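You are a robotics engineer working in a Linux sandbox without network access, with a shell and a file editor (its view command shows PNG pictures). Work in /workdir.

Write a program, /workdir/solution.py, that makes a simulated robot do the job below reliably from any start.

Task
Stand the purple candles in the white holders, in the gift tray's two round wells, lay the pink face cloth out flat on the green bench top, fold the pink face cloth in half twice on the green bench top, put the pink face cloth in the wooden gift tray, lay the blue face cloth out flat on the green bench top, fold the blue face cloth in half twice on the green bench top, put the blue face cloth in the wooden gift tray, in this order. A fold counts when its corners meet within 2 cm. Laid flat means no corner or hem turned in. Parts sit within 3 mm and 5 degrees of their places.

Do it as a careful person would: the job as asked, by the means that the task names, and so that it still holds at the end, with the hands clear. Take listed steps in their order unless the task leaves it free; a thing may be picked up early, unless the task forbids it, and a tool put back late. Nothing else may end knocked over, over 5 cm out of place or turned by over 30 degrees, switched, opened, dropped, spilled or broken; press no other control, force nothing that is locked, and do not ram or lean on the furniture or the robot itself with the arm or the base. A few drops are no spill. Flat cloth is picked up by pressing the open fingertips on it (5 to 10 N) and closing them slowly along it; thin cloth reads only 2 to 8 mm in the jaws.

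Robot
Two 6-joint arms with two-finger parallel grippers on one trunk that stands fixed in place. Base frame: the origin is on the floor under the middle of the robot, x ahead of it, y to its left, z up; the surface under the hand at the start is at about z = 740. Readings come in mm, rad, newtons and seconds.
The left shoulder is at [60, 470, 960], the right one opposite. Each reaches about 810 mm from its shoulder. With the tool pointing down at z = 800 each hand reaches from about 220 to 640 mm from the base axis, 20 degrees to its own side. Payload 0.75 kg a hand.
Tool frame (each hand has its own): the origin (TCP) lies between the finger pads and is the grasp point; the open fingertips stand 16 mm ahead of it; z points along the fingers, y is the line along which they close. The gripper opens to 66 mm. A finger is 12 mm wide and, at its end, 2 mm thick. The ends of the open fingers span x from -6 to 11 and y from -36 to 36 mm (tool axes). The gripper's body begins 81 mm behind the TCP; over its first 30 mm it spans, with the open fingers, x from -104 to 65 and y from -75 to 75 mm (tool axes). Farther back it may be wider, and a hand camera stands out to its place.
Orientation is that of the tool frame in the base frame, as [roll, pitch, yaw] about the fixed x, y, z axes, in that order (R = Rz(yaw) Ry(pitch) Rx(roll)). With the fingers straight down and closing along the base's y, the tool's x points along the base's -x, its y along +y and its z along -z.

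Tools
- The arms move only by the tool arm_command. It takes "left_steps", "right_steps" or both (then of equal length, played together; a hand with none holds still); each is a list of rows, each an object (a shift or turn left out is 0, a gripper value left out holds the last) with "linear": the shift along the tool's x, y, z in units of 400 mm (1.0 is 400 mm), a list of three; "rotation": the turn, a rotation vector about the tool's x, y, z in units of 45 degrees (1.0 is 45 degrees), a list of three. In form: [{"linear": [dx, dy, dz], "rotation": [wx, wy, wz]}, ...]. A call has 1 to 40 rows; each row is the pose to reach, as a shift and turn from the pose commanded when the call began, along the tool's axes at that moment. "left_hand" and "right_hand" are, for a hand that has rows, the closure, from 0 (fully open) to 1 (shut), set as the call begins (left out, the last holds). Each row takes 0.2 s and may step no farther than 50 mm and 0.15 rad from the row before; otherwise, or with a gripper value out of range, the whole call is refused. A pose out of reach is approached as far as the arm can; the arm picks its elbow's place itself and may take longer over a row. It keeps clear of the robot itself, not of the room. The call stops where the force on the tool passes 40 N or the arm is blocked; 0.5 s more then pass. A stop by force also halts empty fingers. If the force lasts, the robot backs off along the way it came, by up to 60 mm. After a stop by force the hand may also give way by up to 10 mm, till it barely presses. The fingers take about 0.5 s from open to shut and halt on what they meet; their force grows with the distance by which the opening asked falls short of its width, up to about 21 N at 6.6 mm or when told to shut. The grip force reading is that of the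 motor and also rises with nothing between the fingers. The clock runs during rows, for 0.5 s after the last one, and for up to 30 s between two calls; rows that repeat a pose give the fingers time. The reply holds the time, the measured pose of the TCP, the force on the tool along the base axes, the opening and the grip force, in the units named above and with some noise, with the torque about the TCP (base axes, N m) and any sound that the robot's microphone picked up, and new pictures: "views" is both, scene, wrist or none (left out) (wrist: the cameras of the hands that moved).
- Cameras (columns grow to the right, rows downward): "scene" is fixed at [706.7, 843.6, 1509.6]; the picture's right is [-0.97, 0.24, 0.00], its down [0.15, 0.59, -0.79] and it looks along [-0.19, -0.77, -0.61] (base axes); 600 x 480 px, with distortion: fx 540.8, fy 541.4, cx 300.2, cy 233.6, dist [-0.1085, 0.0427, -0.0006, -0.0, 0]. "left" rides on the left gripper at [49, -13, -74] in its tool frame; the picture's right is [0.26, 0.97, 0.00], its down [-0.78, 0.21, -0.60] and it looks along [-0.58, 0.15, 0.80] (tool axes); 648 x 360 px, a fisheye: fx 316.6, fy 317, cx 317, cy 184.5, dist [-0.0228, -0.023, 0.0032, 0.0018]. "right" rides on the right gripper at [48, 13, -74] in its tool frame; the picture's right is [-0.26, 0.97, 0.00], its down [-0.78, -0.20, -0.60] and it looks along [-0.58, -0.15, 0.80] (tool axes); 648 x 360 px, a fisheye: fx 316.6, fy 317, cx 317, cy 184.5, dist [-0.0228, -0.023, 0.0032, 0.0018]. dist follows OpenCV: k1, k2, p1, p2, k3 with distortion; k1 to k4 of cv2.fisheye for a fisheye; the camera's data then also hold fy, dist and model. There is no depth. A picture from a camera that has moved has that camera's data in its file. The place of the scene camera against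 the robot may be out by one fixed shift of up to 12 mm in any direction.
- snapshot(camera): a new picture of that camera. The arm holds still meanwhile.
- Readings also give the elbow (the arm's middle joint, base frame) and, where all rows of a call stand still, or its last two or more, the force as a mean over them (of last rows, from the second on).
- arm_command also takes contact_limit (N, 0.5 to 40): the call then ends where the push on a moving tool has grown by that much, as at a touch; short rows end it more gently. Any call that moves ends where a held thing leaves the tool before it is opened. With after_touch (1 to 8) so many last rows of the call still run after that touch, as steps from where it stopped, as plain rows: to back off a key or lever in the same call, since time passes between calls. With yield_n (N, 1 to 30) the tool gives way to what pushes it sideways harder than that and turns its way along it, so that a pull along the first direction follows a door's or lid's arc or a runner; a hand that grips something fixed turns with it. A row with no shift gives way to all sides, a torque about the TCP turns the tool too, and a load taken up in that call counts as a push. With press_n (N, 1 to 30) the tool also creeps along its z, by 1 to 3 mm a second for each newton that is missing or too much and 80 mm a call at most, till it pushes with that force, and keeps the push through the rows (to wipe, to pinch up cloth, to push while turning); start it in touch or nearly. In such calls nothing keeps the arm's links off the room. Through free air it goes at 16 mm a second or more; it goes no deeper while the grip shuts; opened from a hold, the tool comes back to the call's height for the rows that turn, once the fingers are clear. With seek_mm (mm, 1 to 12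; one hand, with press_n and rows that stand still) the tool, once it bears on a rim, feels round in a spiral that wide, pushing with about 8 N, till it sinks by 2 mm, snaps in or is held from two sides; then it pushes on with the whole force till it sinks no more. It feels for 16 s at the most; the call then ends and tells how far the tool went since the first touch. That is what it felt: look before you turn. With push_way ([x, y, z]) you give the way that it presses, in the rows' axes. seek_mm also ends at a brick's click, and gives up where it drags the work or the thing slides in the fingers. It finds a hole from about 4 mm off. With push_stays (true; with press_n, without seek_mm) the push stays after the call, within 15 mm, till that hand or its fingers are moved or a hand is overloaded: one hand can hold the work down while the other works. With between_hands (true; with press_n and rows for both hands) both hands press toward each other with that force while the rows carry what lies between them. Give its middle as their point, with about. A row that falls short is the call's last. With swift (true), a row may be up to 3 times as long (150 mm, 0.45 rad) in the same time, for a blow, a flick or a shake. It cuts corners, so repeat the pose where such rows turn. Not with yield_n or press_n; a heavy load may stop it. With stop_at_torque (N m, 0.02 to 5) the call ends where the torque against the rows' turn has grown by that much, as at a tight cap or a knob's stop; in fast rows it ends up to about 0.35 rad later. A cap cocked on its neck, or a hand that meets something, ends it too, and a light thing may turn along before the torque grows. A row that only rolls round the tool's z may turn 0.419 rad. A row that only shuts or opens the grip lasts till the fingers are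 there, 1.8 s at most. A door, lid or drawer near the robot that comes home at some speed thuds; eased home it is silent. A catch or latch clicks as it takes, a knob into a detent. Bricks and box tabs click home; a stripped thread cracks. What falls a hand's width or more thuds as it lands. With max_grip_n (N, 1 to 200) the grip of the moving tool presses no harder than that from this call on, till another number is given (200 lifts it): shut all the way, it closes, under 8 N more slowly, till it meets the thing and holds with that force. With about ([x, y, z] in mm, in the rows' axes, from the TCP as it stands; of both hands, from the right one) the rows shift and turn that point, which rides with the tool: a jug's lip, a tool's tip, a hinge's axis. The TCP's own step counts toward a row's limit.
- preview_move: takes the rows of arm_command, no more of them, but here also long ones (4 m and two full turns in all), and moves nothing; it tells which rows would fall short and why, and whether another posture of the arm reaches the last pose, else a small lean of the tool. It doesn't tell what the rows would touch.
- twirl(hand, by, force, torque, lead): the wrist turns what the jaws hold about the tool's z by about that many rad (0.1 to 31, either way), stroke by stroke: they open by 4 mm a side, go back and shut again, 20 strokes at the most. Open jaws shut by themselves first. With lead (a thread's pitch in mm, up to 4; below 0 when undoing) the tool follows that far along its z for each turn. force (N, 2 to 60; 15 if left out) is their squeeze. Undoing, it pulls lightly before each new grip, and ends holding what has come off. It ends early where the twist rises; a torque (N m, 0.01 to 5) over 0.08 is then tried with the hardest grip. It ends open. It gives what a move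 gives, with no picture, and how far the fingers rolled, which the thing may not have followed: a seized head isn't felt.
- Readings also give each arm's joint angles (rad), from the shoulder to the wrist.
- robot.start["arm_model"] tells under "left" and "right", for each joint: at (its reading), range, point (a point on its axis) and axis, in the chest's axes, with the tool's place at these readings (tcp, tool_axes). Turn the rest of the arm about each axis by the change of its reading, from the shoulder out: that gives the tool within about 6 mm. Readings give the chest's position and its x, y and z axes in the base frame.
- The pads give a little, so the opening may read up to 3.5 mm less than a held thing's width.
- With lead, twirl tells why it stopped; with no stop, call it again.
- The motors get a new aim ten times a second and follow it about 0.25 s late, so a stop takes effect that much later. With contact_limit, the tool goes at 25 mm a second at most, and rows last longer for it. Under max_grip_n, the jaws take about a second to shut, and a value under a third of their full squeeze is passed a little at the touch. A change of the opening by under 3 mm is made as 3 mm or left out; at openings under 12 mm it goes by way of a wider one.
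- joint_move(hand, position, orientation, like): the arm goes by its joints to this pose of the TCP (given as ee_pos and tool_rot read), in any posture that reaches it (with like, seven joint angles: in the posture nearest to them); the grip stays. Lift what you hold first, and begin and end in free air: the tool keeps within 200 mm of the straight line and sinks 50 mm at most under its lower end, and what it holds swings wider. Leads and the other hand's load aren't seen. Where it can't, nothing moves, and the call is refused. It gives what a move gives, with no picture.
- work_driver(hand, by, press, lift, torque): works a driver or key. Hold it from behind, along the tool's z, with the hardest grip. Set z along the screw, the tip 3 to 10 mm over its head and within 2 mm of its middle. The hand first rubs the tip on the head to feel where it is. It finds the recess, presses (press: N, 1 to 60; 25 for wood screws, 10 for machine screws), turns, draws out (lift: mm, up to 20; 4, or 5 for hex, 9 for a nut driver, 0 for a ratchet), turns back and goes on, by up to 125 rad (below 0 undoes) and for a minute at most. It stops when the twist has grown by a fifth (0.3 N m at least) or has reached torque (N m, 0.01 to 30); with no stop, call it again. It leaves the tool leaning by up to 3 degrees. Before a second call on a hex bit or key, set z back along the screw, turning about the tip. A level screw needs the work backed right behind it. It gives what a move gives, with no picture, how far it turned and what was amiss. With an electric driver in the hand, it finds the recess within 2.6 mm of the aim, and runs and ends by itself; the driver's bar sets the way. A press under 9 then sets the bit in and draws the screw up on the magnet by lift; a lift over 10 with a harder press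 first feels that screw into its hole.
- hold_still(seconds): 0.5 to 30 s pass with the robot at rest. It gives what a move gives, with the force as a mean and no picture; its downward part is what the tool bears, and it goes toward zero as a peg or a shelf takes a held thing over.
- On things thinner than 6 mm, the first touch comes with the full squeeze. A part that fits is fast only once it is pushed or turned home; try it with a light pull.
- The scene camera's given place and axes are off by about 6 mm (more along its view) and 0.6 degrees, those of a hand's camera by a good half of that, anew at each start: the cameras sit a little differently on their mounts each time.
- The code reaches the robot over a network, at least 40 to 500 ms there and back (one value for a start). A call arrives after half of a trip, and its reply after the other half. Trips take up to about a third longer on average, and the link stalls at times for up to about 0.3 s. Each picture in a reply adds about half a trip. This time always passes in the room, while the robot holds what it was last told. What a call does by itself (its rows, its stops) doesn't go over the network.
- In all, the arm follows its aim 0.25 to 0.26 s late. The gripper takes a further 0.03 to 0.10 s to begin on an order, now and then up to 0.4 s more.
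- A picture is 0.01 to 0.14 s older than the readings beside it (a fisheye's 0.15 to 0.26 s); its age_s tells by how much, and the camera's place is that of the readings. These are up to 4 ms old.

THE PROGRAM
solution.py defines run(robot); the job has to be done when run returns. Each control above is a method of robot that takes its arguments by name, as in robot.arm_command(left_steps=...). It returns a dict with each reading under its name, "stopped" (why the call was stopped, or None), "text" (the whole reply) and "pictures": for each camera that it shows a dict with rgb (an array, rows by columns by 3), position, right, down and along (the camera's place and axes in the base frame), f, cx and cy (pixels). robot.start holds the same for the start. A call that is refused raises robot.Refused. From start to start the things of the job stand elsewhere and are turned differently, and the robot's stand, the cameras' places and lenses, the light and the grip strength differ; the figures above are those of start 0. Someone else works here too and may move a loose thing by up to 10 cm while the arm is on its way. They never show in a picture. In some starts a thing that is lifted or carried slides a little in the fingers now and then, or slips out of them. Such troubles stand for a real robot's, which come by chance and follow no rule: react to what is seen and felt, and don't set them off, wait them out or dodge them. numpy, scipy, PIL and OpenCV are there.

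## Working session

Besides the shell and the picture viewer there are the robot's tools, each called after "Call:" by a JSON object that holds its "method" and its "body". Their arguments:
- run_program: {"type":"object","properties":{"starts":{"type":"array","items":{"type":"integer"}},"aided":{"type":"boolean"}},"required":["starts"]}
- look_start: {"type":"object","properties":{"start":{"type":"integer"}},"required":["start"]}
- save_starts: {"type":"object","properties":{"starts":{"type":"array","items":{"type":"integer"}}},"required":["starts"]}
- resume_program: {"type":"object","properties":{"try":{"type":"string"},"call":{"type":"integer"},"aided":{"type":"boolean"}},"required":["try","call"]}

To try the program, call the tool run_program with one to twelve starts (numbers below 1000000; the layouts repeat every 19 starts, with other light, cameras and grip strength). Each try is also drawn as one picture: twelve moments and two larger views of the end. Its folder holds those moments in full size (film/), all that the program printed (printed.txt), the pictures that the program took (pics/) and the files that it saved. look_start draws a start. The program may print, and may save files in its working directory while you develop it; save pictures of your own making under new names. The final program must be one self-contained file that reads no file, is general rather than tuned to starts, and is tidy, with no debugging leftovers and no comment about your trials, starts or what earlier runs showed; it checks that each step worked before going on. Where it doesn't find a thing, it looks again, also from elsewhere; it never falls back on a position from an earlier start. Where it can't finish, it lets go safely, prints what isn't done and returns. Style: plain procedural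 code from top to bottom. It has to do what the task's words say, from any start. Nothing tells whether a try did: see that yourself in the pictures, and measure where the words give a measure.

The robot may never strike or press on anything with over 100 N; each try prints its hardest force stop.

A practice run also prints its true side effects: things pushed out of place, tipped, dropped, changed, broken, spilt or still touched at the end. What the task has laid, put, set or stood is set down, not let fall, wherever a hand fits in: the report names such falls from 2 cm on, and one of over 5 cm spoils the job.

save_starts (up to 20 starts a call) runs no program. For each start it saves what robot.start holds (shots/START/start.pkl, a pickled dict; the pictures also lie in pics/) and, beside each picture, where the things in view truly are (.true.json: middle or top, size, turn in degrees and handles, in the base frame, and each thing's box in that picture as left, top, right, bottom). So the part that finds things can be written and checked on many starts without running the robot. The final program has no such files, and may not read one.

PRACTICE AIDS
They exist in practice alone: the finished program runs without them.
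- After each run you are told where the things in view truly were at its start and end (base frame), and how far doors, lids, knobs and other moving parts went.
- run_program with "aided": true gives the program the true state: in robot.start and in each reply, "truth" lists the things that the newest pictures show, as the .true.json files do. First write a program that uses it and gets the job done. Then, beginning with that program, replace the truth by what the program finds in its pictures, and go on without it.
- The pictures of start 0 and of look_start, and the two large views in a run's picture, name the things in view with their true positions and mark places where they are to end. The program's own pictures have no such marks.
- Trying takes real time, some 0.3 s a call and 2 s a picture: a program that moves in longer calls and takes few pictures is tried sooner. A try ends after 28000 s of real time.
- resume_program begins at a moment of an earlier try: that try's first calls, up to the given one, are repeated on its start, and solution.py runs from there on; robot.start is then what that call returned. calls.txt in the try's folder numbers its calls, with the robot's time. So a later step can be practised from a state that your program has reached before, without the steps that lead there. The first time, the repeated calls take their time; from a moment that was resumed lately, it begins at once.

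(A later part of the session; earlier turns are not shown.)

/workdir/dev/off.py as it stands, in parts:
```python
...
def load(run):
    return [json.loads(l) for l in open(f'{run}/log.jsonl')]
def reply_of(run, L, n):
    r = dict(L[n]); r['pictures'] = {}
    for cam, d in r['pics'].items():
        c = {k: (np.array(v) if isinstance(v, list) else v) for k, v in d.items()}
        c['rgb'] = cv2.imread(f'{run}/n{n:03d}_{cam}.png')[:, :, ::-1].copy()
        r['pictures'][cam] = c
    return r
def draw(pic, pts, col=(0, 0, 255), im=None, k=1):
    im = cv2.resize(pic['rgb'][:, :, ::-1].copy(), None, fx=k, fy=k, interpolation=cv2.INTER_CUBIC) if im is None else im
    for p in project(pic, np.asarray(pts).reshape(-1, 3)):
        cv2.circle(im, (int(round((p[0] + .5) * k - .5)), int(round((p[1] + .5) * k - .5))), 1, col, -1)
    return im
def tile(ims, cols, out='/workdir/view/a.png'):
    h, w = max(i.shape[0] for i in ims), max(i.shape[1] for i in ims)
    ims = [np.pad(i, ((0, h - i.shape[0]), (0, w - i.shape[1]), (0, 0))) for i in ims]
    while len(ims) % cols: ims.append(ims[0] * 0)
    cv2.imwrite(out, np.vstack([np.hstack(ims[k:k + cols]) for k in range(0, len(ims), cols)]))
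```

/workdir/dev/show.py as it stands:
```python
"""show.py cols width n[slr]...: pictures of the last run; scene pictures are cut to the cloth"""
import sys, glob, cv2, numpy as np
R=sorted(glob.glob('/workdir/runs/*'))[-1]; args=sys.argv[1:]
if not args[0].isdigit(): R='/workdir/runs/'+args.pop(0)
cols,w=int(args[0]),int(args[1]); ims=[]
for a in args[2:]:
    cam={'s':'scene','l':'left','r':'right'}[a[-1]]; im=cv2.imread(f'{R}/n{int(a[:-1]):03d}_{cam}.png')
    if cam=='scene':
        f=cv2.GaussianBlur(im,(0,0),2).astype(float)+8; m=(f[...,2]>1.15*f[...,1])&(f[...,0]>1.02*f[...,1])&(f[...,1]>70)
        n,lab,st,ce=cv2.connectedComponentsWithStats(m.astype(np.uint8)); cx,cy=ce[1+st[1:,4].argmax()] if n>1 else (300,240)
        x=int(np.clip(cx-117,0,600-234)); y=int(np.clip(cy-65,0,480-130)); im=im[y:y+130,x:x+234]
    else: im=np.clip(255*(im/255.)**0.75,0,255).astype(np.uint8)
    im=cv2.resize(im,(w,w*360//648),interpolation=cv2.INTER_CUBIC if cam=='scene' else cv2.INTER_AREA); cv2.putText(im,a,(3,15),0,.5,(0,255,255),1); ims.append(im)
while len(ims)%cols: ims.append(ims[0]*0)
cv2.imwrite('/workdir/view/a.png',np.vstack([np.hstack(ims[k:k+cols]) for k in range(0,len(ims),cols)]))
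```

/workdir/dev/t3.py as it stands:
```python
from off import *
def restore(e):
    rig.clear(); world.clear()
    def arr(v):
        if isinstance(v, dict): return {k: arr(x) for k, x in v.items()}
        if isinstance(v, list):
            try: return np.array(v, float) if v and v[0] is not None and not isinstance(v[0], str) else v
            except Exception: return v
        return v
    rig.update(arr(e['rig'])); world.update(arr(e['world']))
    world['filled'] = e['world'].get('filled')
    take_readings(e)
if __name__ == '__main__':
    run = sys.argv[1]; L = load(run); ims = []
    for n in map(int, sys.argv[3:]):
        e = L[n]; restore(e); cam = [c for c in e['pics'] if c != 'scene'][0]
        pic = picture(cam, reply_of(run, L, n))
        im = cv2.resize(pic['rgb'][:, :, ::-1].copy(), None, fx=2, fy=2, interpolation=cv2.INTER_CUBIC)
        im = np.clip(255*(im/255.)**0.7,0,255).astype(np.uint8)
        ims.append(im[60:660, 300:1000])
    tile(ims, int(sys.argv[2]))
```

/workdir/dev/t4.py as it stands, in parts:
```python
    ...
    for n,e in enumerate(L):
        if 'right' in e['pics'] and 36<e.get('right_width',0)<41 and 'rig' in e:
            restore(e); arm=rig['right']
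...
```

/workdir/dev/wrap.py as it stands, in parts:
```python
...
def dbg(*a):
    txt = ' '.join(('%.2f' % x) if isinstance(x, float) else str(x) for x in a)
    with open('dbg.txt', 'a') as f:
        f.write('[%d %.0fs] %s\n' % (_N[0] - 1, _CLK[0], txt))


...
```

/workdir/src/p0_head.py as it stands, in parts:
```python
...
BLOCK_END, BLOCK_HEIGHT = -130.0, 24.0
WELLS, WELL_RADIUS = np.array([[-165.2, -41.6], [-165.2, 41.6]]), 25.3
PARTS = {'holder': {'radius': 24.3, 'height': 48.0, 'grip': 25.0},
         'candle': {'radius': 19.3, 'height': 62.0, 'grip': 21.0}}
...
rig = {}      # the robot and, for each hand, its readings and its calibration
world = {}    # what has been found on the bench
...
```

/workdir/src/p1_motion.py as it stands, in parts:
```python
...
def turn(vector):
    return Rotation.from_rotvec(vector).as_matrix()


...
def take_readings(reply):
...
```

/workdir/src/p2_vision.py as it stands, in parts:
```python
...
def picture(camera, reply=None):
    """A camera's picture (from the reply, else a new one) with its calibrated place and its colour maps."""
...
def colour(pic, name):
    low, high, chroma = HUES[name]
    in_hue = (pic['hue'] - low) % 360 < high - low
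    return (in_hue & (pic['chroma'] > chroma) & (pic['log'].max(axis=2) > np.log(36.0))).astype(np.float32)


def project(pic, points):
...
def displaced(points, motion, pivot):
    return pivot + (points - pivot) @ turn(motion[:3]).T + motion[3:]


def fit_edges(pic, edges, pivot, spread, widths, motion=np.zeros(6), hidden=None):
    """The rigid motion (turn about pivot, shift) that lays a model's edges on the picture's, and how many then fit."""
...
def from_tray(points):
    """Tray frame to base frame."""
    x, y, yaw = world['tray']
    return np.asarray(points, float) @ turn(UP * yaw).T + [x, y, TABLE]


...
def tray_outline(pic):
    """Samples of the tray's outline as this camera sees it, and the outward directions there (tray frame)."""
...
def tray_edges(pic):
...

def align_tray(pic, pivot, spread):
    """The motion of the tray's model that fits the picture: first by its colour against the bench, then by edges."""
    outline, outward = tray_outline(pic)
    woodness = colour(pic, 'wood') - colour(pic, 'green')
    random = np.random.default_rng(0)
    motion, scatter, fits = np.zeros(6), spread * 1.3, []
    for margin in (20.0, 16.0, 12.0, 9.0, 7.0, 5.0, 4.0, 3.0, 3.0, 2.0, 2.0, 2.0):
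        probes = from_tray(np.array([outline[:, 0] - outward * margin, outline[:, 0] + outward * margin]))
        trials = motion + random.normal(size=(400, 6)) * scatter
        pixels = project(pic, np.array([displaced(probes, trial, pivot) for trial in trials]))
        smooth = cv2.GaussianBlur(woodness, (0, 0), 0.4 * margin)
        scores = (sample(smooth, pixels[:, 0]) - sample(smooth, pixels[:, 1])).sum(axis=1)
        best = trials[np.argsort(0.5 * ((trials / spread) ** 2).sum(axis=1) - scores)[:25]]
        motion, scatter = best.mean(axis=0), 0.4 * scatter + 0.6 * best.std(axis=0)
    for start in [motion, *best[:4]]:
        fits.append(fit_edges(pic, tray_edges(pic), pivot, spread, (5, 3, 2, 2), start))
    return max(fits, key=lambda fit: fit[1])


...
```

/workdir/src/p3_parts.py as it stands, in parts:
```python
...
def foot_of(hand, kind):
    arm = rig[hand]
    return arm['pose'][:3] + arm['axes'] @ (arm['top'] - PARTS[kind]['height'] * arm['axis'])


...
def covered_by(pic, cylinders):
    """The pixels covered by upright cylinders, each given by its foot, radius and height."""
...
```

```bash
cd /workdir && grep -v quiet runs/011_start1/dbg.txt | sed "s/array//g; s/  */ /g" | cut -c1-200 | head -50; cat dev/x.py; ls runs/011_start1 | head -40
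```

```text
[2 4s] tray [117, 184] [ 493. -295.8 -0. ] -0.02 -2.88
[3 9s] look_at_tray left 136 [ 2.9 -1.2 -0.9] [ 3.2 6.6 -6.5] [-1.8 1.5 -2.1]
[5 16s] look_at_tray right 175 [ 4.3 3.8 -6.3] [-4.2 6.3 3.3] [-0. 2.2 -2.8]
[6 18s] tray [182] [ 491.7 -290.6 -0. ] -0.04 -0.69
[6 18s] parts [('holder', ([301.9, 130.2])), ('holder', ([ 467.9, -123.8])), ('candle', ([309.9, -21.8])), ('candle', ([ 357.9, -101.8]))]
[6 18s] stand holder 0 right [ 467.9 -123.8] 0.70 0.00
[8 23s] pick right holder expected [ 467.9 -123.8] seen [ 472.9 -128.8] [ 472.2 -129. 791.7] 77
[12 27s] held holder 53 [ 2.2 -0.3 -9.9] [-0.2 -0.3] top [ 473.4 -128.6 809.1] [1. 0.5]
[15 32s] held holder 52 [ 1.3 -0.3 -10. ] [ 0.1 -0.2] top [ 325.2 -331. 827.6] [0.1 0.4]
[15 32s] sight [10, 27, 23] [-0.1 -0.3 -1.5] [-3.4 -3.1 0.7]
[15 32s] mouth [10, 10] [ 0.1 0.2 -0. ] foot [ 1.7 3.6 14.9]
[16 34s] held holder 56 [ 1.4 -0.3 -10.1] [ 0. -0.2] top [ 325.8 -332.4 821.1] [0.7 0.1]
[16 34s] sight [20, 22, 22] [ 0. -0.1 -0.6] [-0.7 0.7 -1.6]
[16 34s] mouth [7, 4] [-0.1 0.3 -0. ] foot [-1.1 -0.7 9.1]
[20 40s] STOPPED stopped in row 4 (right hand): the force on the tool changed by as much as was asked; the commanded pose now l
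[23 45s] tray [186] [ 491.8 -290.2 -0. ] -0.15 -0.41
[23 45s] parts [('holder', ([301.9, 130.2])), ('holder', ([ 459.9, -121.8])), ('candle', ([309.9, -21.8])), ('candle', ([ 357.9, -101.8]))]
[23 45s] stand holder 0 right [ 459.9 -121.8] 0.72 0.00
[25 50s] pick right holder expected [ 459.9 -121.8] seen [ 466.9 -123.8] [ 466.8 -123.6 790.7] 78
[29 55s] held holder 64 [ 2.7 -0.3 -7.6] [-0.7 -0.3] top [ 468.1 -124.4 808.5] [1.1 0.8]
[32 60s] held holder 58 [ 2.1 -0.5 -7.3] [-0.5 -0.4] top [ 326.8 -331.6 826.8] [ 0.4 -0.1]
[32 60s] sight [28, 36, 36] [ 0.1 0.3 -0.5] [-1. 0. -1.7]
[32 60s] mouth [4, 9] [ 1.1 -0.9 0. ] foot [ 0.1 0.7 16.6]
[33 61s] held holder 44 [ 2.1 -0.3 -8. ] [-0.5 -0.5] top [ 325. -330.9 821.8] [0.3 0.2]
[33 61s] sight [30, 33, 31] [-0.1 0.3 -0.3] [-0.5 0.4 -0.2]
[33 61s] mouth [7, 8] [ 0.4 -0.1 0. ] foot [-1.6 0. 10. ]
[37 67s] STOPPED stopped in row 4 (right hand): the force on the tool changed by as much as was asked; the commanded pose now l
[40 73s] tray [185] [ 491.8 -290.2 -0. ] -0.04 -0.42
[40 73s] parts [('holder', ([301.9, 130.2])), ('holder', ([ 449.9, -119.8])), ('candle', ([309.9, -21.8])), ('candle', ([ 357.9, -101.8]))]
[40 73s] stand holder 0 right [ 449.9 -119.8] 0.73 0.00
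[42 78s] pick right holder expected [ 449.9 -119.8] seen [ 458.9 -119.8] [ 458.3 -120.7 792.5] 72
[46 83s] held holder 52 [ 2.1 -0.5 -10.1] [0.4 0. ] top [ 458.4 -121.3 810.3] [0.7 1. ]
[49 88s] held holder 63 [ 1. -0.4 -9.8] [ 0.7 -0.2] top [ 326.9 -330.4 825.6] [ 0.4 -0. ]
[49 88s] sight [36, 39, 34] [ 0.5 0.2 -0.1] [-0.2 -0.5 0.1]
[49 88s] mouth [11, 9] [-0.1 0.5 -0. ] foot [ 0.6 1. 13.5]
[50 89s] held holder 61 [ 1. -0.5 -10.4] [ 0.6 -0.2] top [ 325.9 -332. 820.4] [0.6 0.4]
[50 89s] sight [26, 23, 23] [ 0.2 0.1 -0.2] [ 0.1 -0.6 -0.2]
[50 89s] mouth [10, 9] [-0.4 -1.1 0. ] foot [-0.8 1. 8.6]
[54 95s] STOPPED stopped in row 3 (right hand): the force on the tool changed by as much as was asked; the commanded pose now l
[57 101s] tray [183] [ 491.6 -290.4 -0. ] -0.01 -0.59
[57 101s] parts [('holder', ([301.9, 130.2])), ('holder', ([ 439.9, -119.8])), ('candle', ([309.9, -21.8])), ('candle', ([ 355.9, -103.8]))]
[57 101s] stand holder 0 right [ 439.9 -119.8] 0.74 0.00
[59 106s] pick right holder expected [ 439.9 -119.8] seen [ 449.9 -119.8] [ 448.7 -120.6 792.7] 70
[63 110s] held holder 55 [ 1.6 -0.3 -8. ] [ 0.1 -0.4] top [ 449. -121.7 807.5] [0.8 0.7]
[66 115s] held holder 21 [ 1.6 -0.3 -8. ] [ 0.1 -0.4] top [ 327.9 -331. 828.4] [1.5 0.6]
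[66 115s] sight [30, 32, 31] [0.2 0.1 0.1] [ 0.3 0.6 -0.6]
[66 115s] mouth [10, 4] [ 0.1 -0.8 0. ] foot [ 0.4 0.6 17.9]
[67 117s] held holder 10 [ 1.6 -0.3 -8. ] [ 0.1 -0.4] top [ 333.6 -331.2 825.1] [-1.1 1.1]
[67 117s] sight [32, 38, 39] [0.1 0. 0.1] [ 1.6 -1.5 0. ]
[67 117s] mouth [10, 29] [ 3.5 -1.8 0. ] foot [ 3.2 4.8 14.3]
MOVES = 4


def run(robot):
    resume(robot)
    pack_cloth('pink')
calls.txt
dbg.txt
film
film.png
log.jsonl
n000_left.png
n000_right.png
n000_scene.png
n002_scene.png
n003_left.png
n005_right.png
n006_scene.png
n008_right.png
n012_right.png
n015_right.png
n016_right.png
n022_right.png
n023_scene.png
n025_right.png
n029_right.png
n032_right.png
n033_right.png
n039_right.png
n040_scene.png
n042_right.png
n046_right.png
n049_right.png
n050_right.png
n056_right.png
n057_scene.png
n059_right.png
n063_right.png
n066_right.png
n067_right.png
n072_right.png
n074_right.png
n075_right.png
n081_right.png
n082_scene.png
n084_right.png
```

```bash
cd /workdir && grep -v quiet runs/011_start5/dbg.txt | sed "s/array//g; s/  */ /g" | cut -c1-200 | head -70
```

```text
[2 4s] tray [118, 197] [ 500.9 -291.5 -0. ] -0.33 8.48
[3 9s] look_at_tray left 139 [-1.2 0.4 1.9] [-8.3 -0.8 -0.3] [ 2.1 -1.7 3.3]
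[5 16s] look_at_tray right 176 [-0.7 -0.2 -3.6] [-5.4 -0.1 -0.6] [-1.8 3.7 -0.3]
[6 18s] tray [194] [ 494.3 -292.5 -0. ] -0.35 0.84
[6 18s] parts [('holder', ([ 413.2, -149.4])), ('holder', ([309.2, 28.6])), ('candle', ([373.2, 126.6])), ('candle', ([309.2, 124.6]))]
[6 18s] stand holder 0 right [ 413.2 -149.4] 0.94 0.00
[8 23s] pick right holder expected [ 413.2 -149.4] seen [ 413.2 -149.4] [ 412.9 -149.2 788.4] 67
[12 28s] held holder 60 [ 3. -1.8 -8.3] [-0. -0.9] top [ 413.1 -150.4 805.8] [ 1. -0.2]
[15 33s] held holder 50 [ 2.3 -0.6 -8.5] [-0.2 -1.1] top [ 330. -332.5 826.9] [ 0.1 -0.1]
[15 33s] sight [61, 60, 60] [-0. 0.1 0.1] [0.6 0.4 0.1]
[15 33s] mouth [38, 38] [ 0.1 -0.1 -0. ] foot [ 0.5 0.4 14.9]
[16 34s] held holder 53 [ 2.2 -1. -8.7] [-0.3 -1.3] top [ 328.8 -333.7 821.9] [ 0.2 -0.2]
[16 34s] sight [56, 53, 53] [ 0.4 -0.3 -0.1] [-0.1 -0.3 -1. ]
[16 34s] mouth [31, 31] [ 0. -0.3 0. ] foot [-0.4 0. 10.9]
[17 36s] foot [-0.7 0.2 3.6]
[18 37s] held holder 46 [ 2.6 -0.7 -9. ] [-1.3 -2.5] top [ 329. -332.9 804.5] [ 0.7 -1.4]
[18 37s] in [-0.5 1.7 -7.5]
[19 38s] down [ -0.8 0.8 -17.2]
[21 41s] sight [84, 80, 81] [ 0. -0. -0.1] [0.2 0.1 0.1]
[21 41s] seated holder 46 [-1.2 0.7 0. ] [ 0.2 -0.8 1.7]
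[22 43s] tray [167] [ 494.3 -292.6 -0. ] -0.38 1.06
[22 43s] parts [('holder', ([309.2, 28.6])), ('candle', ([373.2, 126.6])), ('candle', ([309.2, 124.6]))]
[22 43s] stand holder 1 right [309.2 28.6] 1.11 0.00
[24 49s] pick right holder expected [309.2 28.6] seen [306.2 27.6] [305.9 28. 787.7] 66
[29 55s] held holder 37 [ 2.9 -1.3 -8.2] [-1.2 -0.3] top [305. 29.3 805. ] [1.2 1.3]
[32 60s] held holder 57 [ 1.6 -0.5 -8.6] [-2.1 -0.3] top [ 329.1 -248.8 827.9] [0.6 0.1]
[32 60s] sight [37, 40, 47] [-1.1 0.3 0. ] [-1.1 1.3 4.1]
[32 60s] mouth [31, 27] [-0. 0.3 -0. ] foot [ 0.5 0.4 11.8]
[33 62s] held holder 51 [ 1.9 -0.5 -8.7] [-2. -0.3] top [ 328.6 -250.1 819.8] [0.3 0.1]
[33 62s] sight [37, 34, 37] [-0.1 -0.2 0. ] [ 0. 0.2 -0.9]
[33 62s] mouth [27, 29] [-0. -0.2 0. ] foot [-1.1 -0.5 8.7]
[34 63s] foot [0. 0.9 4.2]
[35 65s] held holder 53 [ 2.3 -0.2 -8.7] [-0.7 0.2] top [ 329.3 -250. 805.7] [-1.2 0.5]
[35 65s] in [ 0.9 -0.6 -6.3]
[36 66s] down [ 0.6 0.7 -16.5]
[38 68s] sight [61, 61, 64] [-0.7 0.1 0. ] [1.6 0. 5.4]
[38 68s] seated holder 45 [ 1. 1.6 -0. ] [-0.8 0.6 -6.2]
[39 71s] tray [136] [ 494.2 -293. -0. ] -0.31 1.49
[39 71s] parts [('candle', ([373.2, 126.6])), ('candle', ([309.2, 126.6]))]
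[39 71s] stand candle 0 left [373.2 126.6] -0.63 0.25
[41 76s] pick left candle expected [373.2 126.6] seen [375.2 122.6] [374.1 121.5 799.1] 50
[45 81s] held candle 39 [-3.8 -0.5 -6.2] [-14.1 -0.9] top [374.3 121. 821.2] [-0.1 -1. ]
[49 87s] STOPPED stopped in row 5 (left hand): the force on the tool changed by as much as was asked; the commanded pose now li
[52 94s] tray [140] [ 494.2 -293. -0. ] -0.31 1.51
[52 94s] parts [('candle', ([321.2, 24.6])), ('candle', ([309.2, 126.6]))]
[52 94s] stand candle 0 right [321.2 24.6] 1.08 0.00
[54 99s] pick right candle expected [321.2 24.6] seen [317.2 20.6] [319.9 24.2 787.1] 63
[58 104s] held candle 38 [ 4.9 -3.1 -8.1] [-0.3 -2.8] top [322.9 19.8 806.6] [ 2.8 -0.2]
[61 110s] held candle 48 [ 4.4 -2. -7.9] [-0.3 -2.7] top [ 328.9 -331.9 868.9] [ 0.2 -0.1]
[61 110s] sight [36, 36, 28] [-0.1 0.5 -0.5] [ 2.3 -0.8 0. ]
[61 110s] mouth [7, 10] [ 1.1 0.3 -0. ] foot [-3. 2.6 13.8]
[62 112s] held candle 39 [ 4.6 -1.9 -8.3] [-0.1 -3. ] top [ 329.5 -334.6 863.8] [-0.1 -0.1]
[62 112s] sight [37, 33, 35] [-0.1 -0.1 -0. ] [0.6 0.3 0.3]
[62 112s] mouth [15, 16] [-2.4 1. -0. ] foot [ 2.5 -2. 8.5]
[63 113s] foot [-0.6 0.4 4.4]
[64 114s] held candle 34 [ 5. -1.4 -8.9] [-1.8 -2.6] top [ 325.7 -331.4 849.1] [1.9 0.6]
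[64 114s] in [-2.7 0.8 -5.9]
[65 116s] down [ 0.4 0.1 -36.9]
[67 119s] sight [44, 45, 45] [ 0.2 0.4 -0.1] [0.3 0.2 0.7]
[67 119s] seated candle 14 [-0.7 0.8 0. ] [-2.8 -0.4 0.2]
[68 121s] tray [142] [ 494.2 -292.9 -0. ] -0.33 1.40
[68 121s] parts [('candle', ([309.2, 124.6]))]
[68 121s] stand candle 0 left [309.2 124.6] -0.95 0.25
[70 126s] pick left candle expected [309.2 124.6] seen [308.2 126.6] [309.9 123.6 797.8] 50
[74 131s] held candle 46 [-1.4 0.2 -7.9] [-14.3 -1.5] top [310.8 124. 824. ] [-1. -1.1]
[78 136s] STOPPED stopped in row 5 (left hand): the force on the tool changed by as much as was asked; the commanded pose now li
[81 143s] tray [141] [ 494.2 -293. -0. ] -0.33 1.54
[81 143s] parts [('candle', ([305.2, 24.6]))]
[81 143s] stand candle 0 right [305.2 24.6] 1.11 0.00
[83 148s] pick right candle expected [305.2 24.6] seen [296.2 21.6] [299.9 24.8 785.6] 73
```

```bash
cd /workdir && python3 dev/show.py 011_start1 3 520 5r 15r 16r 22r 49r 50r
```

```text
(no output)
```

View /workdir/view/a.png

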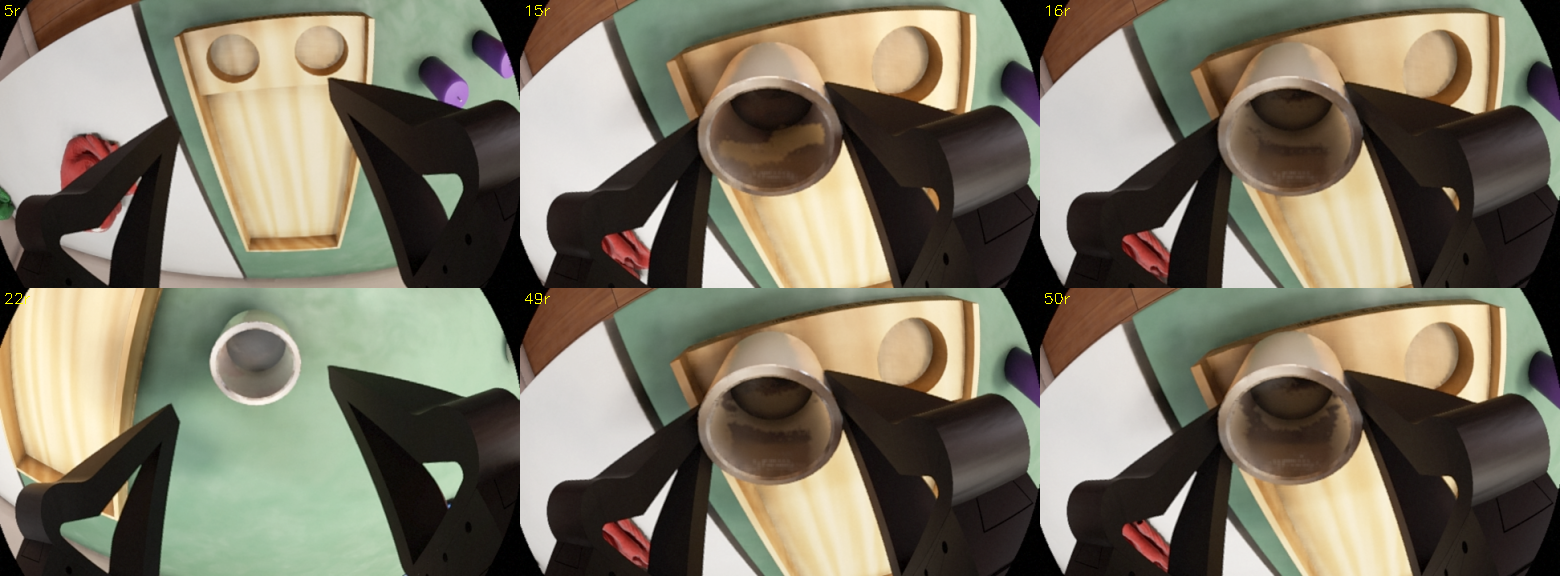

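```bash
cd /workdir/dev && cat > t12.py <<'EOF'
from t3 import *
run='../runs/011_start1'; L=load(run); ims=[]
for n in (5,15,49,50):
    e=L[n]; restore(L[n+1] if 'rig' in L[n+1] else e); take_readings(e)
    if n==5:
        restore(L[8]); take_readings(e)
    pic=picture('right',reply_of(run,L,n))
    im=draw(pic,tray_edges(pic)[:,0],k=1.25)
    ims.append(im)
    print(n,rig['right']['pose'],np.degrees(rig['right']['tilt']),rig['right']['shift'],rig['right']['mount'],world['tray'])
    for t in e.get('truth') or []:
        if 'holder' in t['name'] or 'tray' in t['name']: print('   ',{k:v for k,v in t.items() if k!='box'})
tile(ims,2)
EOF
python3 t12.py
```

```text
5 [ 301.65 -295.45  915.26    0.11    0.06   -0.09] [-5.71 -0.46  6.3 ] [ 4.05  0.15 -2.54] [-0.03  2.17 -2.81] [ 491.65 -290.55   -0.  ]
    {'name': 'white votive holder', 'centre': [304.0, 125.0, 764.0], 'size': [49.0, 49.0, 48.0], 'yaw': 178.0, 'tilt': 0, 'foot_top_z': [740.0, 788.0]}
    {'name': 'white votive holder', 'centre': [469.0, -126.0, 764.0], 'size': [49.0, 49.0, 48.0], 'yaw': -1.0, 'tilt': 0, 'foot_top_z': [740.0, 788.0]}
    {'name': 'wooden gift tray', 'top': [526.0, -290.0, 745.0], 'size': [166.0, 322.0], 'yaw': -90.0}
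    {'name': 'wooden gift tray', 'centre': [494.0, -290.0, 757.0], 'size': [180.0, 400.0, 34.0], 'yaw': -90.0, 'tilt': 0, 'foot_top_z': [740.0, 774.0]}
15 [ 329.8  -327.68  816.88    0.02   -0.01   -0.01] [-5.51 -0.26  7.76] [ 7.4   3.32 -3.22] [-0.03  2.17 -2.81] [ 491.65 -290.55   -0.  ]
    {'name': 'white votive holder', 'centre': [304.0, 125.0, 764.0], 'size': [49.0, 49.0, 48.0], 'yaw': 178.0, 'tilt': 0, 'foot_top_z': [740.0, 788.0]}
    {'name': 'white votive holder', 'centre': [322.0, -330.0, 803.0], 'size': [49.0, 49.0, 48.0], 'yaw': -39.0, 'tilt': 1, 'foot_top_z': [778.0, 827.0]}
    {'name': 'wooden gift tray', 'top': [526.0, -290.0, 745.0], 'size': [166.0, 322.0], 'yaw': -90.0}
    {'name': 'wooden gift tray', 'centre': [494.0, -290.0, 757.0], 'size': [180.0, 400.0, 34.0], 'yaw': -90.0, 'tilt': 0, 'foot_top_z': [740.0, 774.0]}
49 [ 327.9  -329.53  815.69    0.     -0.01   -0.01] [-6.33 -0.79  8.64] [ 9.1   3.47 -1.41] [-0.03  2.17 -2.81] [ 491.76 -290.21   -0.  ]
    {'name': 'white votive holder', 'centre': [304.0, 125.0, 764.0], 'size': [49.0, 49.0, 48.0], 'yaw': 178.0, 'tilt': 0, 'foot_top_z': [740.0, 788.0]}
    {'name': 'white votive holder', 'centre': [318.0, -333.0, 799.0], 'size': [49.0, 49.0, 48.0], 'yaw': -46.0, 'tilt': 1, 'foot_top_z': [775.0, 824.0]}
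    {'name': 'wooden gift tray', 'top': [526.0, -290.0, 745.0], 'size': [166.0, 322.0], 'yaw': -90.0}
    {'name': 'wooden gift tray', 'centre': [494.0, -290.0, 757.0], 'size': [180.0, 400.0, 34.0], 'yaw': -90.0, 'tilt': 0, 'foot_top_z': [740.0, 774.0]}
50 [ 326.7  -331.63  809.99    0.     -0.02   -0.01] [-6.33 -0.79  8.64] [ 9.1   3.47 -1.41] [-0.03  2.17 -2.81] [ 491.76 -290.21   -0.  ]
    {'name': 'white votive holder', 'centre': [304.0, 125.0, 764.0], 'size': [49.0, 49.0, 48.0], 'yaw': 178.0, 'tilt': 0, 'foot_top_z': [740.0, 788.0]}
    {'name': 'white votive holder', 'centre': [317.0, -335.0, 794.0], 'size': [49.0, 49.0, 48.0], 'yaw': -46.0, 'tilt': 2, 'foot_top_z': [769.0, 819.0]}
    {'name': 'wooden gift tray', 'top': [526.0, -290.0, 745.0], 'size': [166.0, 322.0], 'yaw': -90.0}
    {'name': 'wooden gift tray', 'centre': [494.0, -290.0, 757.0], 'size': [180.0, 400.0, 34.0], 'yaw': -90.0, 'tilt': 0, 'foot_top_z': [740.0, 774.0]}
```

View /workdir/view/a.png

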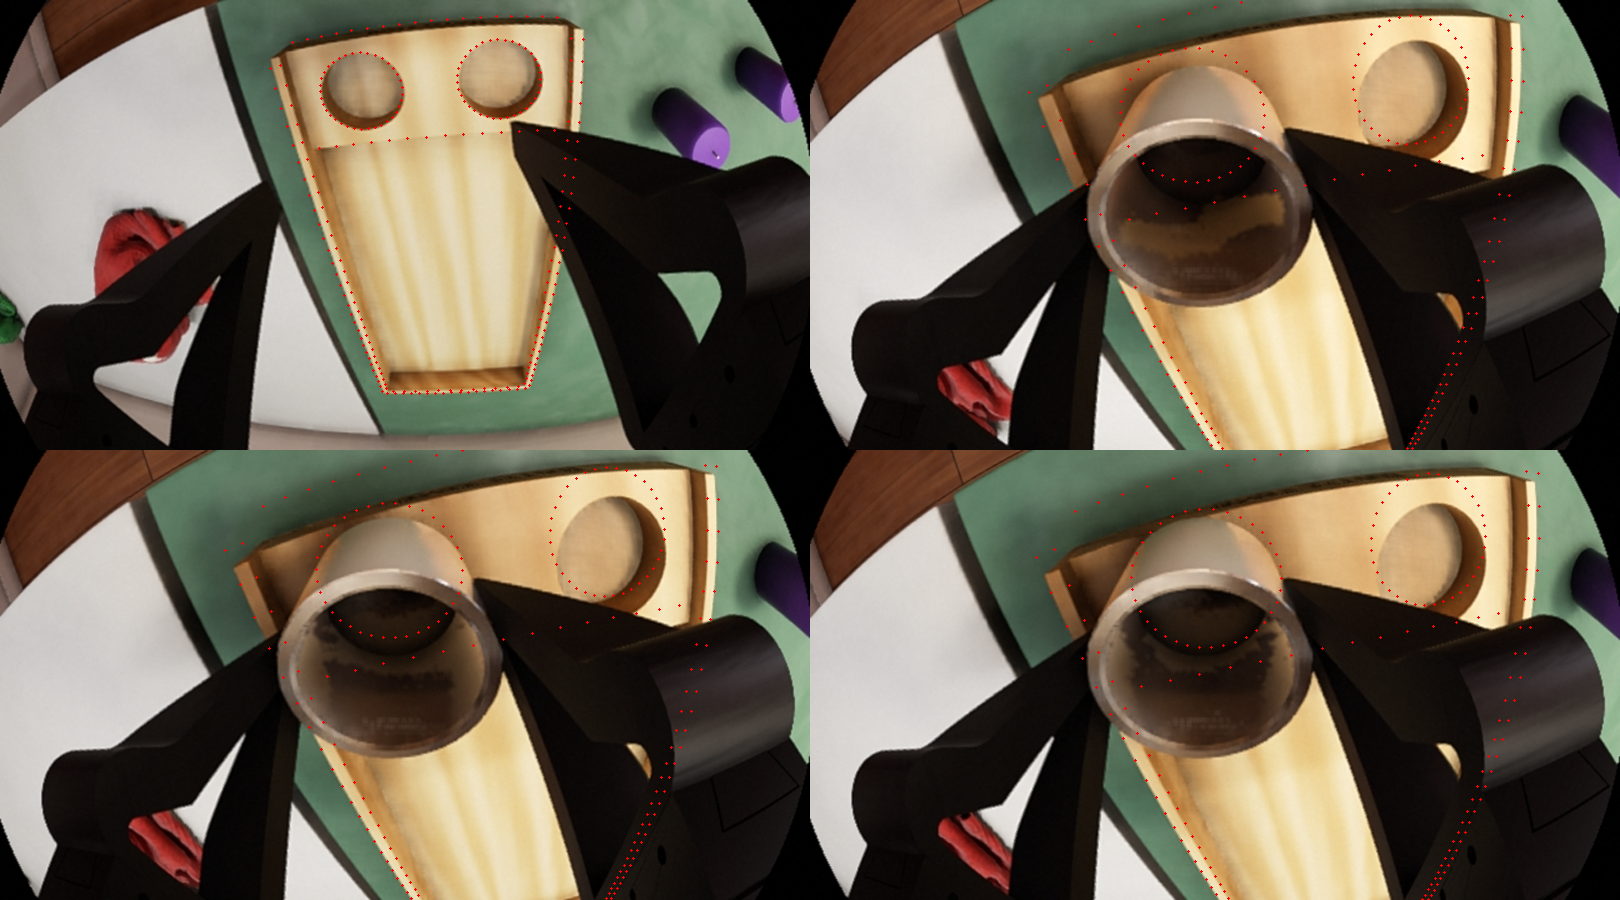

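```bash
cd /workdir && grep -H "seated" runs/0{06,07,08,09,10,11}*/dbg.txt | sed "s/  */ /g; s/runs.//; s/.dbg.txt//" | awk '{print $1,$4,$5}' | tr '\n' ';' | cut -c1-2500; echo; grep -il "slip\|left the tool\|leaves the tool" runs/*/log.jsonl runs/*/printed.txt | head; grep -H "SOUND\|STOPPED" runs/*/dbg.txt | grep -v "changed by as much" | cut -c1-220 | head -30
```

```text
006_start0:[24 holder 46;006_start0:[68 holder 39;006_start0:[84 candle 49;006_start0:[115 candle 44;006_start1:[23 holder 20;006_start10:[23 holder 54;006_start10:[67 holder 51;006_start13:[21 holder 43;006_start13:[45 holder 50;006_start13:[117 candle 37;006_start13:[151 candle 36;006_start2:[22 holder 41;006_start2:[58 holder 22;006_start3:[35 holder 37;006_start3:[81 holder 25;011_start1:[132 holder 9;011_start10:[21 holder 65;011_start10:[50 holder 46;011_start10:[80 candle 45;011_start10:[125 candle 52;011_start13:[21 holder 50;011_start13:[37 holder 41;011_start13:[67 candle 45;011_start13:[96 candle 43;011_start2:[24 holder 56;011_start2:[56 holder 51;011_start2:[85 candle 48;011_start2:[122 candle 48;011_start3:[36 holder 49;011_start3:[72 holder 51;011_start3:[89 candle 49;011_start3:[118 candle 46;011_start5:[21 holder 46;011_start5:[38 holder 45;011_start5:[67 candle 14;011_start5:[108 candle 34;

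runs/005_start1/log.jsonl
runs/005_start10/log.jsonl
runs/005_start0/dbg.txt:[21 54s] STOPPED stopped in row 3 (right hand): it sank and bears again, or is held from two sides; the commanded pose is now t
runs/005_start0/dbg.txt:[36 92s] STOPPED stopped in row 3 (right hand): it sank and bears again, or is held from two sides; the commanded pose is now t
runs/005_start0/dbg.txt:[48 131s] STOPPED stopped in row 3 (right hand): it sank and bears again, or is held from two sides; the commanded pose is now t
runs/005_start0/dbg.txt:[66 172s] STOPPED stopped in row 3 (right hand): it sank and bears again, or is held from two sides; the commanded pose is now t
runs/005_start0/dbg.txt:[71 188s] STOPPED stopped in row 3 (right hand): it sank and bears again, or is held from two sides; the commanded pose is now t
runs/005_start1/dbg.txt:[35 101s] STOPPED stopped in row 3 (right hand): it sank and bears again, or is held from two sides; the commanded pose is now t
runs/005_start1/dbg.txt:[141 372s] STOPPED stopped in row 1 (right hand): the held thing left the tool; the commanded pose is now the measured one
runs/005_start10/dbg.txt:[54 122s] STOPPED stopped in row 3 (right hand): it sank and bears again, or is held from two sides; the commanded pose is now t
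runs/005_start10/dbg.txt:[122 292s] STOPPED stopped in row 3 (right hand): it sank and bears again, or is held from two sides; the commanded pose is now t
runs/005_start10/dbg.txt:[136 341s] STOPPED stopped in row 3 (right hand): it sank and bears again, or is held from two sides; the commanded pose is now t
runs/005_start10/dbg.txt:[139 344s] STOPPED stopped in row 1 (right hand): the held thing left the tool; the commanded pose is now the measured one
runs/005_start12/dbg.txt:[19 45s] STOPPED stopped in row 3 (right hand): it sank and bears again, or is held from two sides; the commanded pose is now t
runs/005_start12/dbg.txt:[34 86s] STOPPED stopped in row 3 (right hand): it sank and bears again, or is held from two sides; the commanded pose is now t
runs/005_start12/dbg.txt:[52 123s] STOPPED stopped in row 3 (right hand): it sank and bears again, or is held from two sides; the commanded pose is now t
runs/005_start12/dbg.txt:[59 137s] STOPPED stopped in row 3 (right hand): it sank and bears again, or is held from two sides; the commanded pose is now t
runs/005_start12/dbg.txt:[103 251s] STOPPED stopped in row 3 (right hand): it sank and bears again, or is held from two sides; the commanded pose is now t
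runs/005_start12/dbg.txt:[110 271s] STOPPED stopped in row 3 (right hand): it sank and bears again, or is held from two sides; the commanded pose is now t
runs/005_start12/dbg.txt:[118 291s] STOPPED stopped in row 3 (right hand): it sank and bears again, or is held from two sides; the commanded pose is now t
runs/005_start9/dbg.txt:[50 110s] STOPPED stopped in row 3 (right hand): it sank and bears again, or is held from two sides; the commanded pose is now t
runs/005_start9/dbg.txt:[120 260s] STOPPED stopped in row 3 (right hand): it sank and bears again, or is held from two sides; the commanded pose is now t
runs/005_start9/dbg.txt:[128 283s] STOPPED stopped in row 3 (right hand): it sank and bears again, or is held from two sides; the commanded pose is now t
runs/006_start1/dbg.txt:[49 84s] STOPPED stopped in row 1 (right hand): the force on the tool passed its limit at 40 N (the readings are from after the
runs/006_start1/dbg.txt:[58 93s] STOPPED stopped in row 1 (right hand): the force on the tool passed its limit at 40 N (the readings are from after the
runs/006_start1/dbg.txt:[88 138s] STOPPED stopped in row 4 (right hand): the force on the tool passed its limit at 40 N (the readings are from after the
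runs/006_start1/dbg.txt:[90 140s] STOPPED stopped in row 1 (right hand): the force on the tool passed its limit at 42 N (the readings are from after the
runs/006_start1/dbg.txt:[92 142s] STOPPED stopped in row 1 (right hand): the force on the tool passed its limit at 46 N (the readings are from after the
runs/006_start1/dbg.txt:[97 148s] STOPPED stopped in row 1 (right hand): the force on the tool passed its limit at 46 N (the readings are from after the
runs/006_start1/dbg.txt:[100 151s] STOPPED stopped in row 1 (right hand): the force on the tool passed its limit at 54 N (the readings are from after the
runs/006_start1/dbg.txt:[105 158s] STOPPED stopped in row 1 (right hand): the force on the tool passed its limit at 49 N (the readings are from after the
runs/006_start1/dbg.txt:[108 160s] STOPPED stopped in row 1 (right hand): the force on the tool passed its limit at 43 N (the readings are from after thegrep: runs/007*/dbg.txt: No such file or directory
```

```bash
cd /workdir && python3 - <<'EOF'
import re
p='src/p2_vision.py'; s=open(p).read()
s=s.replace('''def align_tray(pic, pivot, spread):
    """The motion of the tray's model that fits the picture: first by its colour against the bench, then by edges."""
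    outline, outward = tray_outline(pic)
    woodness = colour(pic, 'wood') - colour(pic, 'green')
    random = np.random.default_rng(0)
    motion, scatter, fits = np.zeros(6), spread * 1.3, []
    for margin in (20.0, 16.0, 12.0, 9.0, 7.0, 5.0, 4.0, 3.0, 3.0, 2.0, 2.0, 2.0):
        probes = from_tray(np.array([outline[:, 0] - outward * margin, outline[:, 0] + outward * margin]))
        trials = motion + random.normal(size=(400, 6)) * scatter
        pixels = project(pic, np.array([displaced(probes, trial, pivot) for trial in trials]))
''','''def align_tray(pic, pivot, spread, hidden=None):
    """The motion of the tray's model that fits the picture: first by its colour against the bench, then by edges."""
    outline, outward = tray_outline(pic)
    woodness = (colour(pic, 'wood') - colour(pic, 'green')) * (1.0 if hidden is None else ~hidden)
    random = np.random.default_rng(0)
    motion, scatter, fits = np.zeros(6), spread * 1.3, []
    for margin in (20.0, 16.0, 12.0, 9.0, 7.0, 5.0, 4.0, 3.0, 3.0, 2.0, 2.0, 2.0):
        probes = from_tray(np.array([outline[:, 0] - outward * margin, outline[:, 0] + outward * margin]))
        trials = motion + random.normal(size=(400, 6)) * scatter
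        pixels = project(pic, pivot + np.einsum('tij,spj->tspi', turn(trials[:, :3]), probes - pivot) + trials[:, None, None, 3:])
''')
s=s.replace('''    for start in [motion, *best[:4]]:
        fits.append(fit_edges(pic, tray_edges(pic), pivot, spread, (5, 3, 2, 2), start))
''','''    for start in [motion, np.zeros(6), *best[:3]]:
        fits.append(fit_edges(pic, tray_edges(pic), pivot, spread, (5, 3, 2, 2), start, hidden))
''')
open(p,'w').write(s)
EOF
cd dev && cat > t12.py <<'EOF'
from t3 import *
import time
ims=[]
for run,ns in (('011_start1',(15,16)),('011_start5',(15,32,61,62)),('011_start10',None),('011_start3',None)):
    run='../runs/'+run; L=load(run)
    if ns is None: ns=[int(l[1:].split()[0]) for l in open(run+'/dbg.txt') if 'mouth' in l][::2][:5]
    for n in ns:
        e=L[n]; restore(e); hand='right'
        kind='holder' if e['right_width']>44 else 'candle'
        pic=picture('right',reply_of(run,L,n))
        cyl=[(foot_of(hand, kind), PARTS[kind]['radius'], PARTS[kind]['height'])]+[(from_tray(np.r_[well, BLOCK_HEIGHT]), WELL_RADIUS, 30.0 if filled == 'holder' else 50.0) for well, filled in zip(WELLS, world['filled']) if filled]
        t=time.process_time()
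        m,c=align_tray(pic,rig[hand]['pose'][:3],np.array([0.01,0.01,0.015,5,5,2.5]),covered_by(pic,cyl))
        t=time.process_time()-t
        fits = [fit_edges(pic, tray_edges(pic), rig[hand]['pose'][:3], np.array([0.01, 0.01, 0.015, 4.0, 4.0, 2.5]), widths, hidden=covered_by(pic, cyl)) for widths in ((4, 3, 2), (9, 6, 3, 2), (18, 12, 6, 3, 2))]
        m2,c2=max(fits,key=lambda f:f[1])
        print(run[-11:],n,kind,c,np.degrees(m[:3]),m[3:],'%.2fs'%t,'| old',c2,m2[3:])
EOF
python3 t12.py
```

```text
/011_start1 15 holder 53 [-0.37 -0.96 -1.41] [ 5.8  -2.01 -0.  ] 0.30s | old 34 [-3.47 -2.89  0.33]
/011_start1 16 holder 52 [-0.64 -0.79 -0.09] [ 9.19  1.71 -0.71] 0.29s | old 22 [-0.71  0.68 -1.58]
/011_start5 15 holder 62 [0.03 0.08 0.12] [0.57 0.32 0.07] 0.31s | old 60 [0.5  0.34 0.07]
/011_start5 32 holder 46 [-0.53  0.17  0.2 ] [ 1.3  -0.91  4.34] 0.25s | old 48 [1.77 0.83 0.85]
/011_start5 61 candle 50 [-0.03  0.13 -0.07] [ 1.68  2.57 -4.91] 0.26s | old 36 [ 2.32 -0.84  0.03]
/011_start5 62 candle 49 [-0.16 -0.69  0.41] [-0.49  4.04 -4.33] 0.26s | old 37 [0.56 0.31 0.27]
011_start10 15 holder 58 [ 0.19 -0.24 -0.09] [ 1.94 -1.26  0.3 ] 0.30s | old 55 [ 1.43 -1.52 -1.16]
011_start10 44 holder 39 [-0.29 -0.23  0.21] [0.93 0.28 0.73] 0.30s | old 41 [0.98 0.18 0.8 ]
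011_start10 73 candle 53 [ 0.13  0.26 -0.12] [ 1.43  0.2  -0.25] 0.28s | old 52 [ 1.4   0.06 -0.28]
011_start10 103 candle 63 [-0.5  -0.04  0.17] [-1.17  1.51  0.71] 0.32s | old 61 [-1.59  0.41 -0.39]
011_start10 108 candle 74 [-0.28  0.26 -0.07] [0.36 1.38 0.02] 0.30s | old 68 [-0.22 -0.08 -0.91]
/011_start3 29 holder 54 [0.54 0.13 0.98] [-1.1   0.91  0.95] 0.30s | old 49 [-3.46  1.01  1.58]
/011_start3 59 holder 39 [-0.11 -0.3   0.18] [ 0.63  1.05 -0.24] 0.27s | old 39 [0.8  2.23 0.61]
/011_start3 66 holder 39 [-0.16 -0.12 -0.  ] [-0.91 -0.46  0.48] 0.33s | old 43 [-0.91 -0.38  0.46]
/011_start3 82 candle 56 [ 0.09 -0.08 -0.27] [ 0.22 -1.27 -0.42] 0.28s | old 54 [ 0.13 -1.14 -0.37]
/011_start3 112 candle 72 [-0.36  0.35 -0.13] [ 2.4   2.79 -0.  ] 0.27s | old 65 [ 2.01  1.48 -0.13]
```

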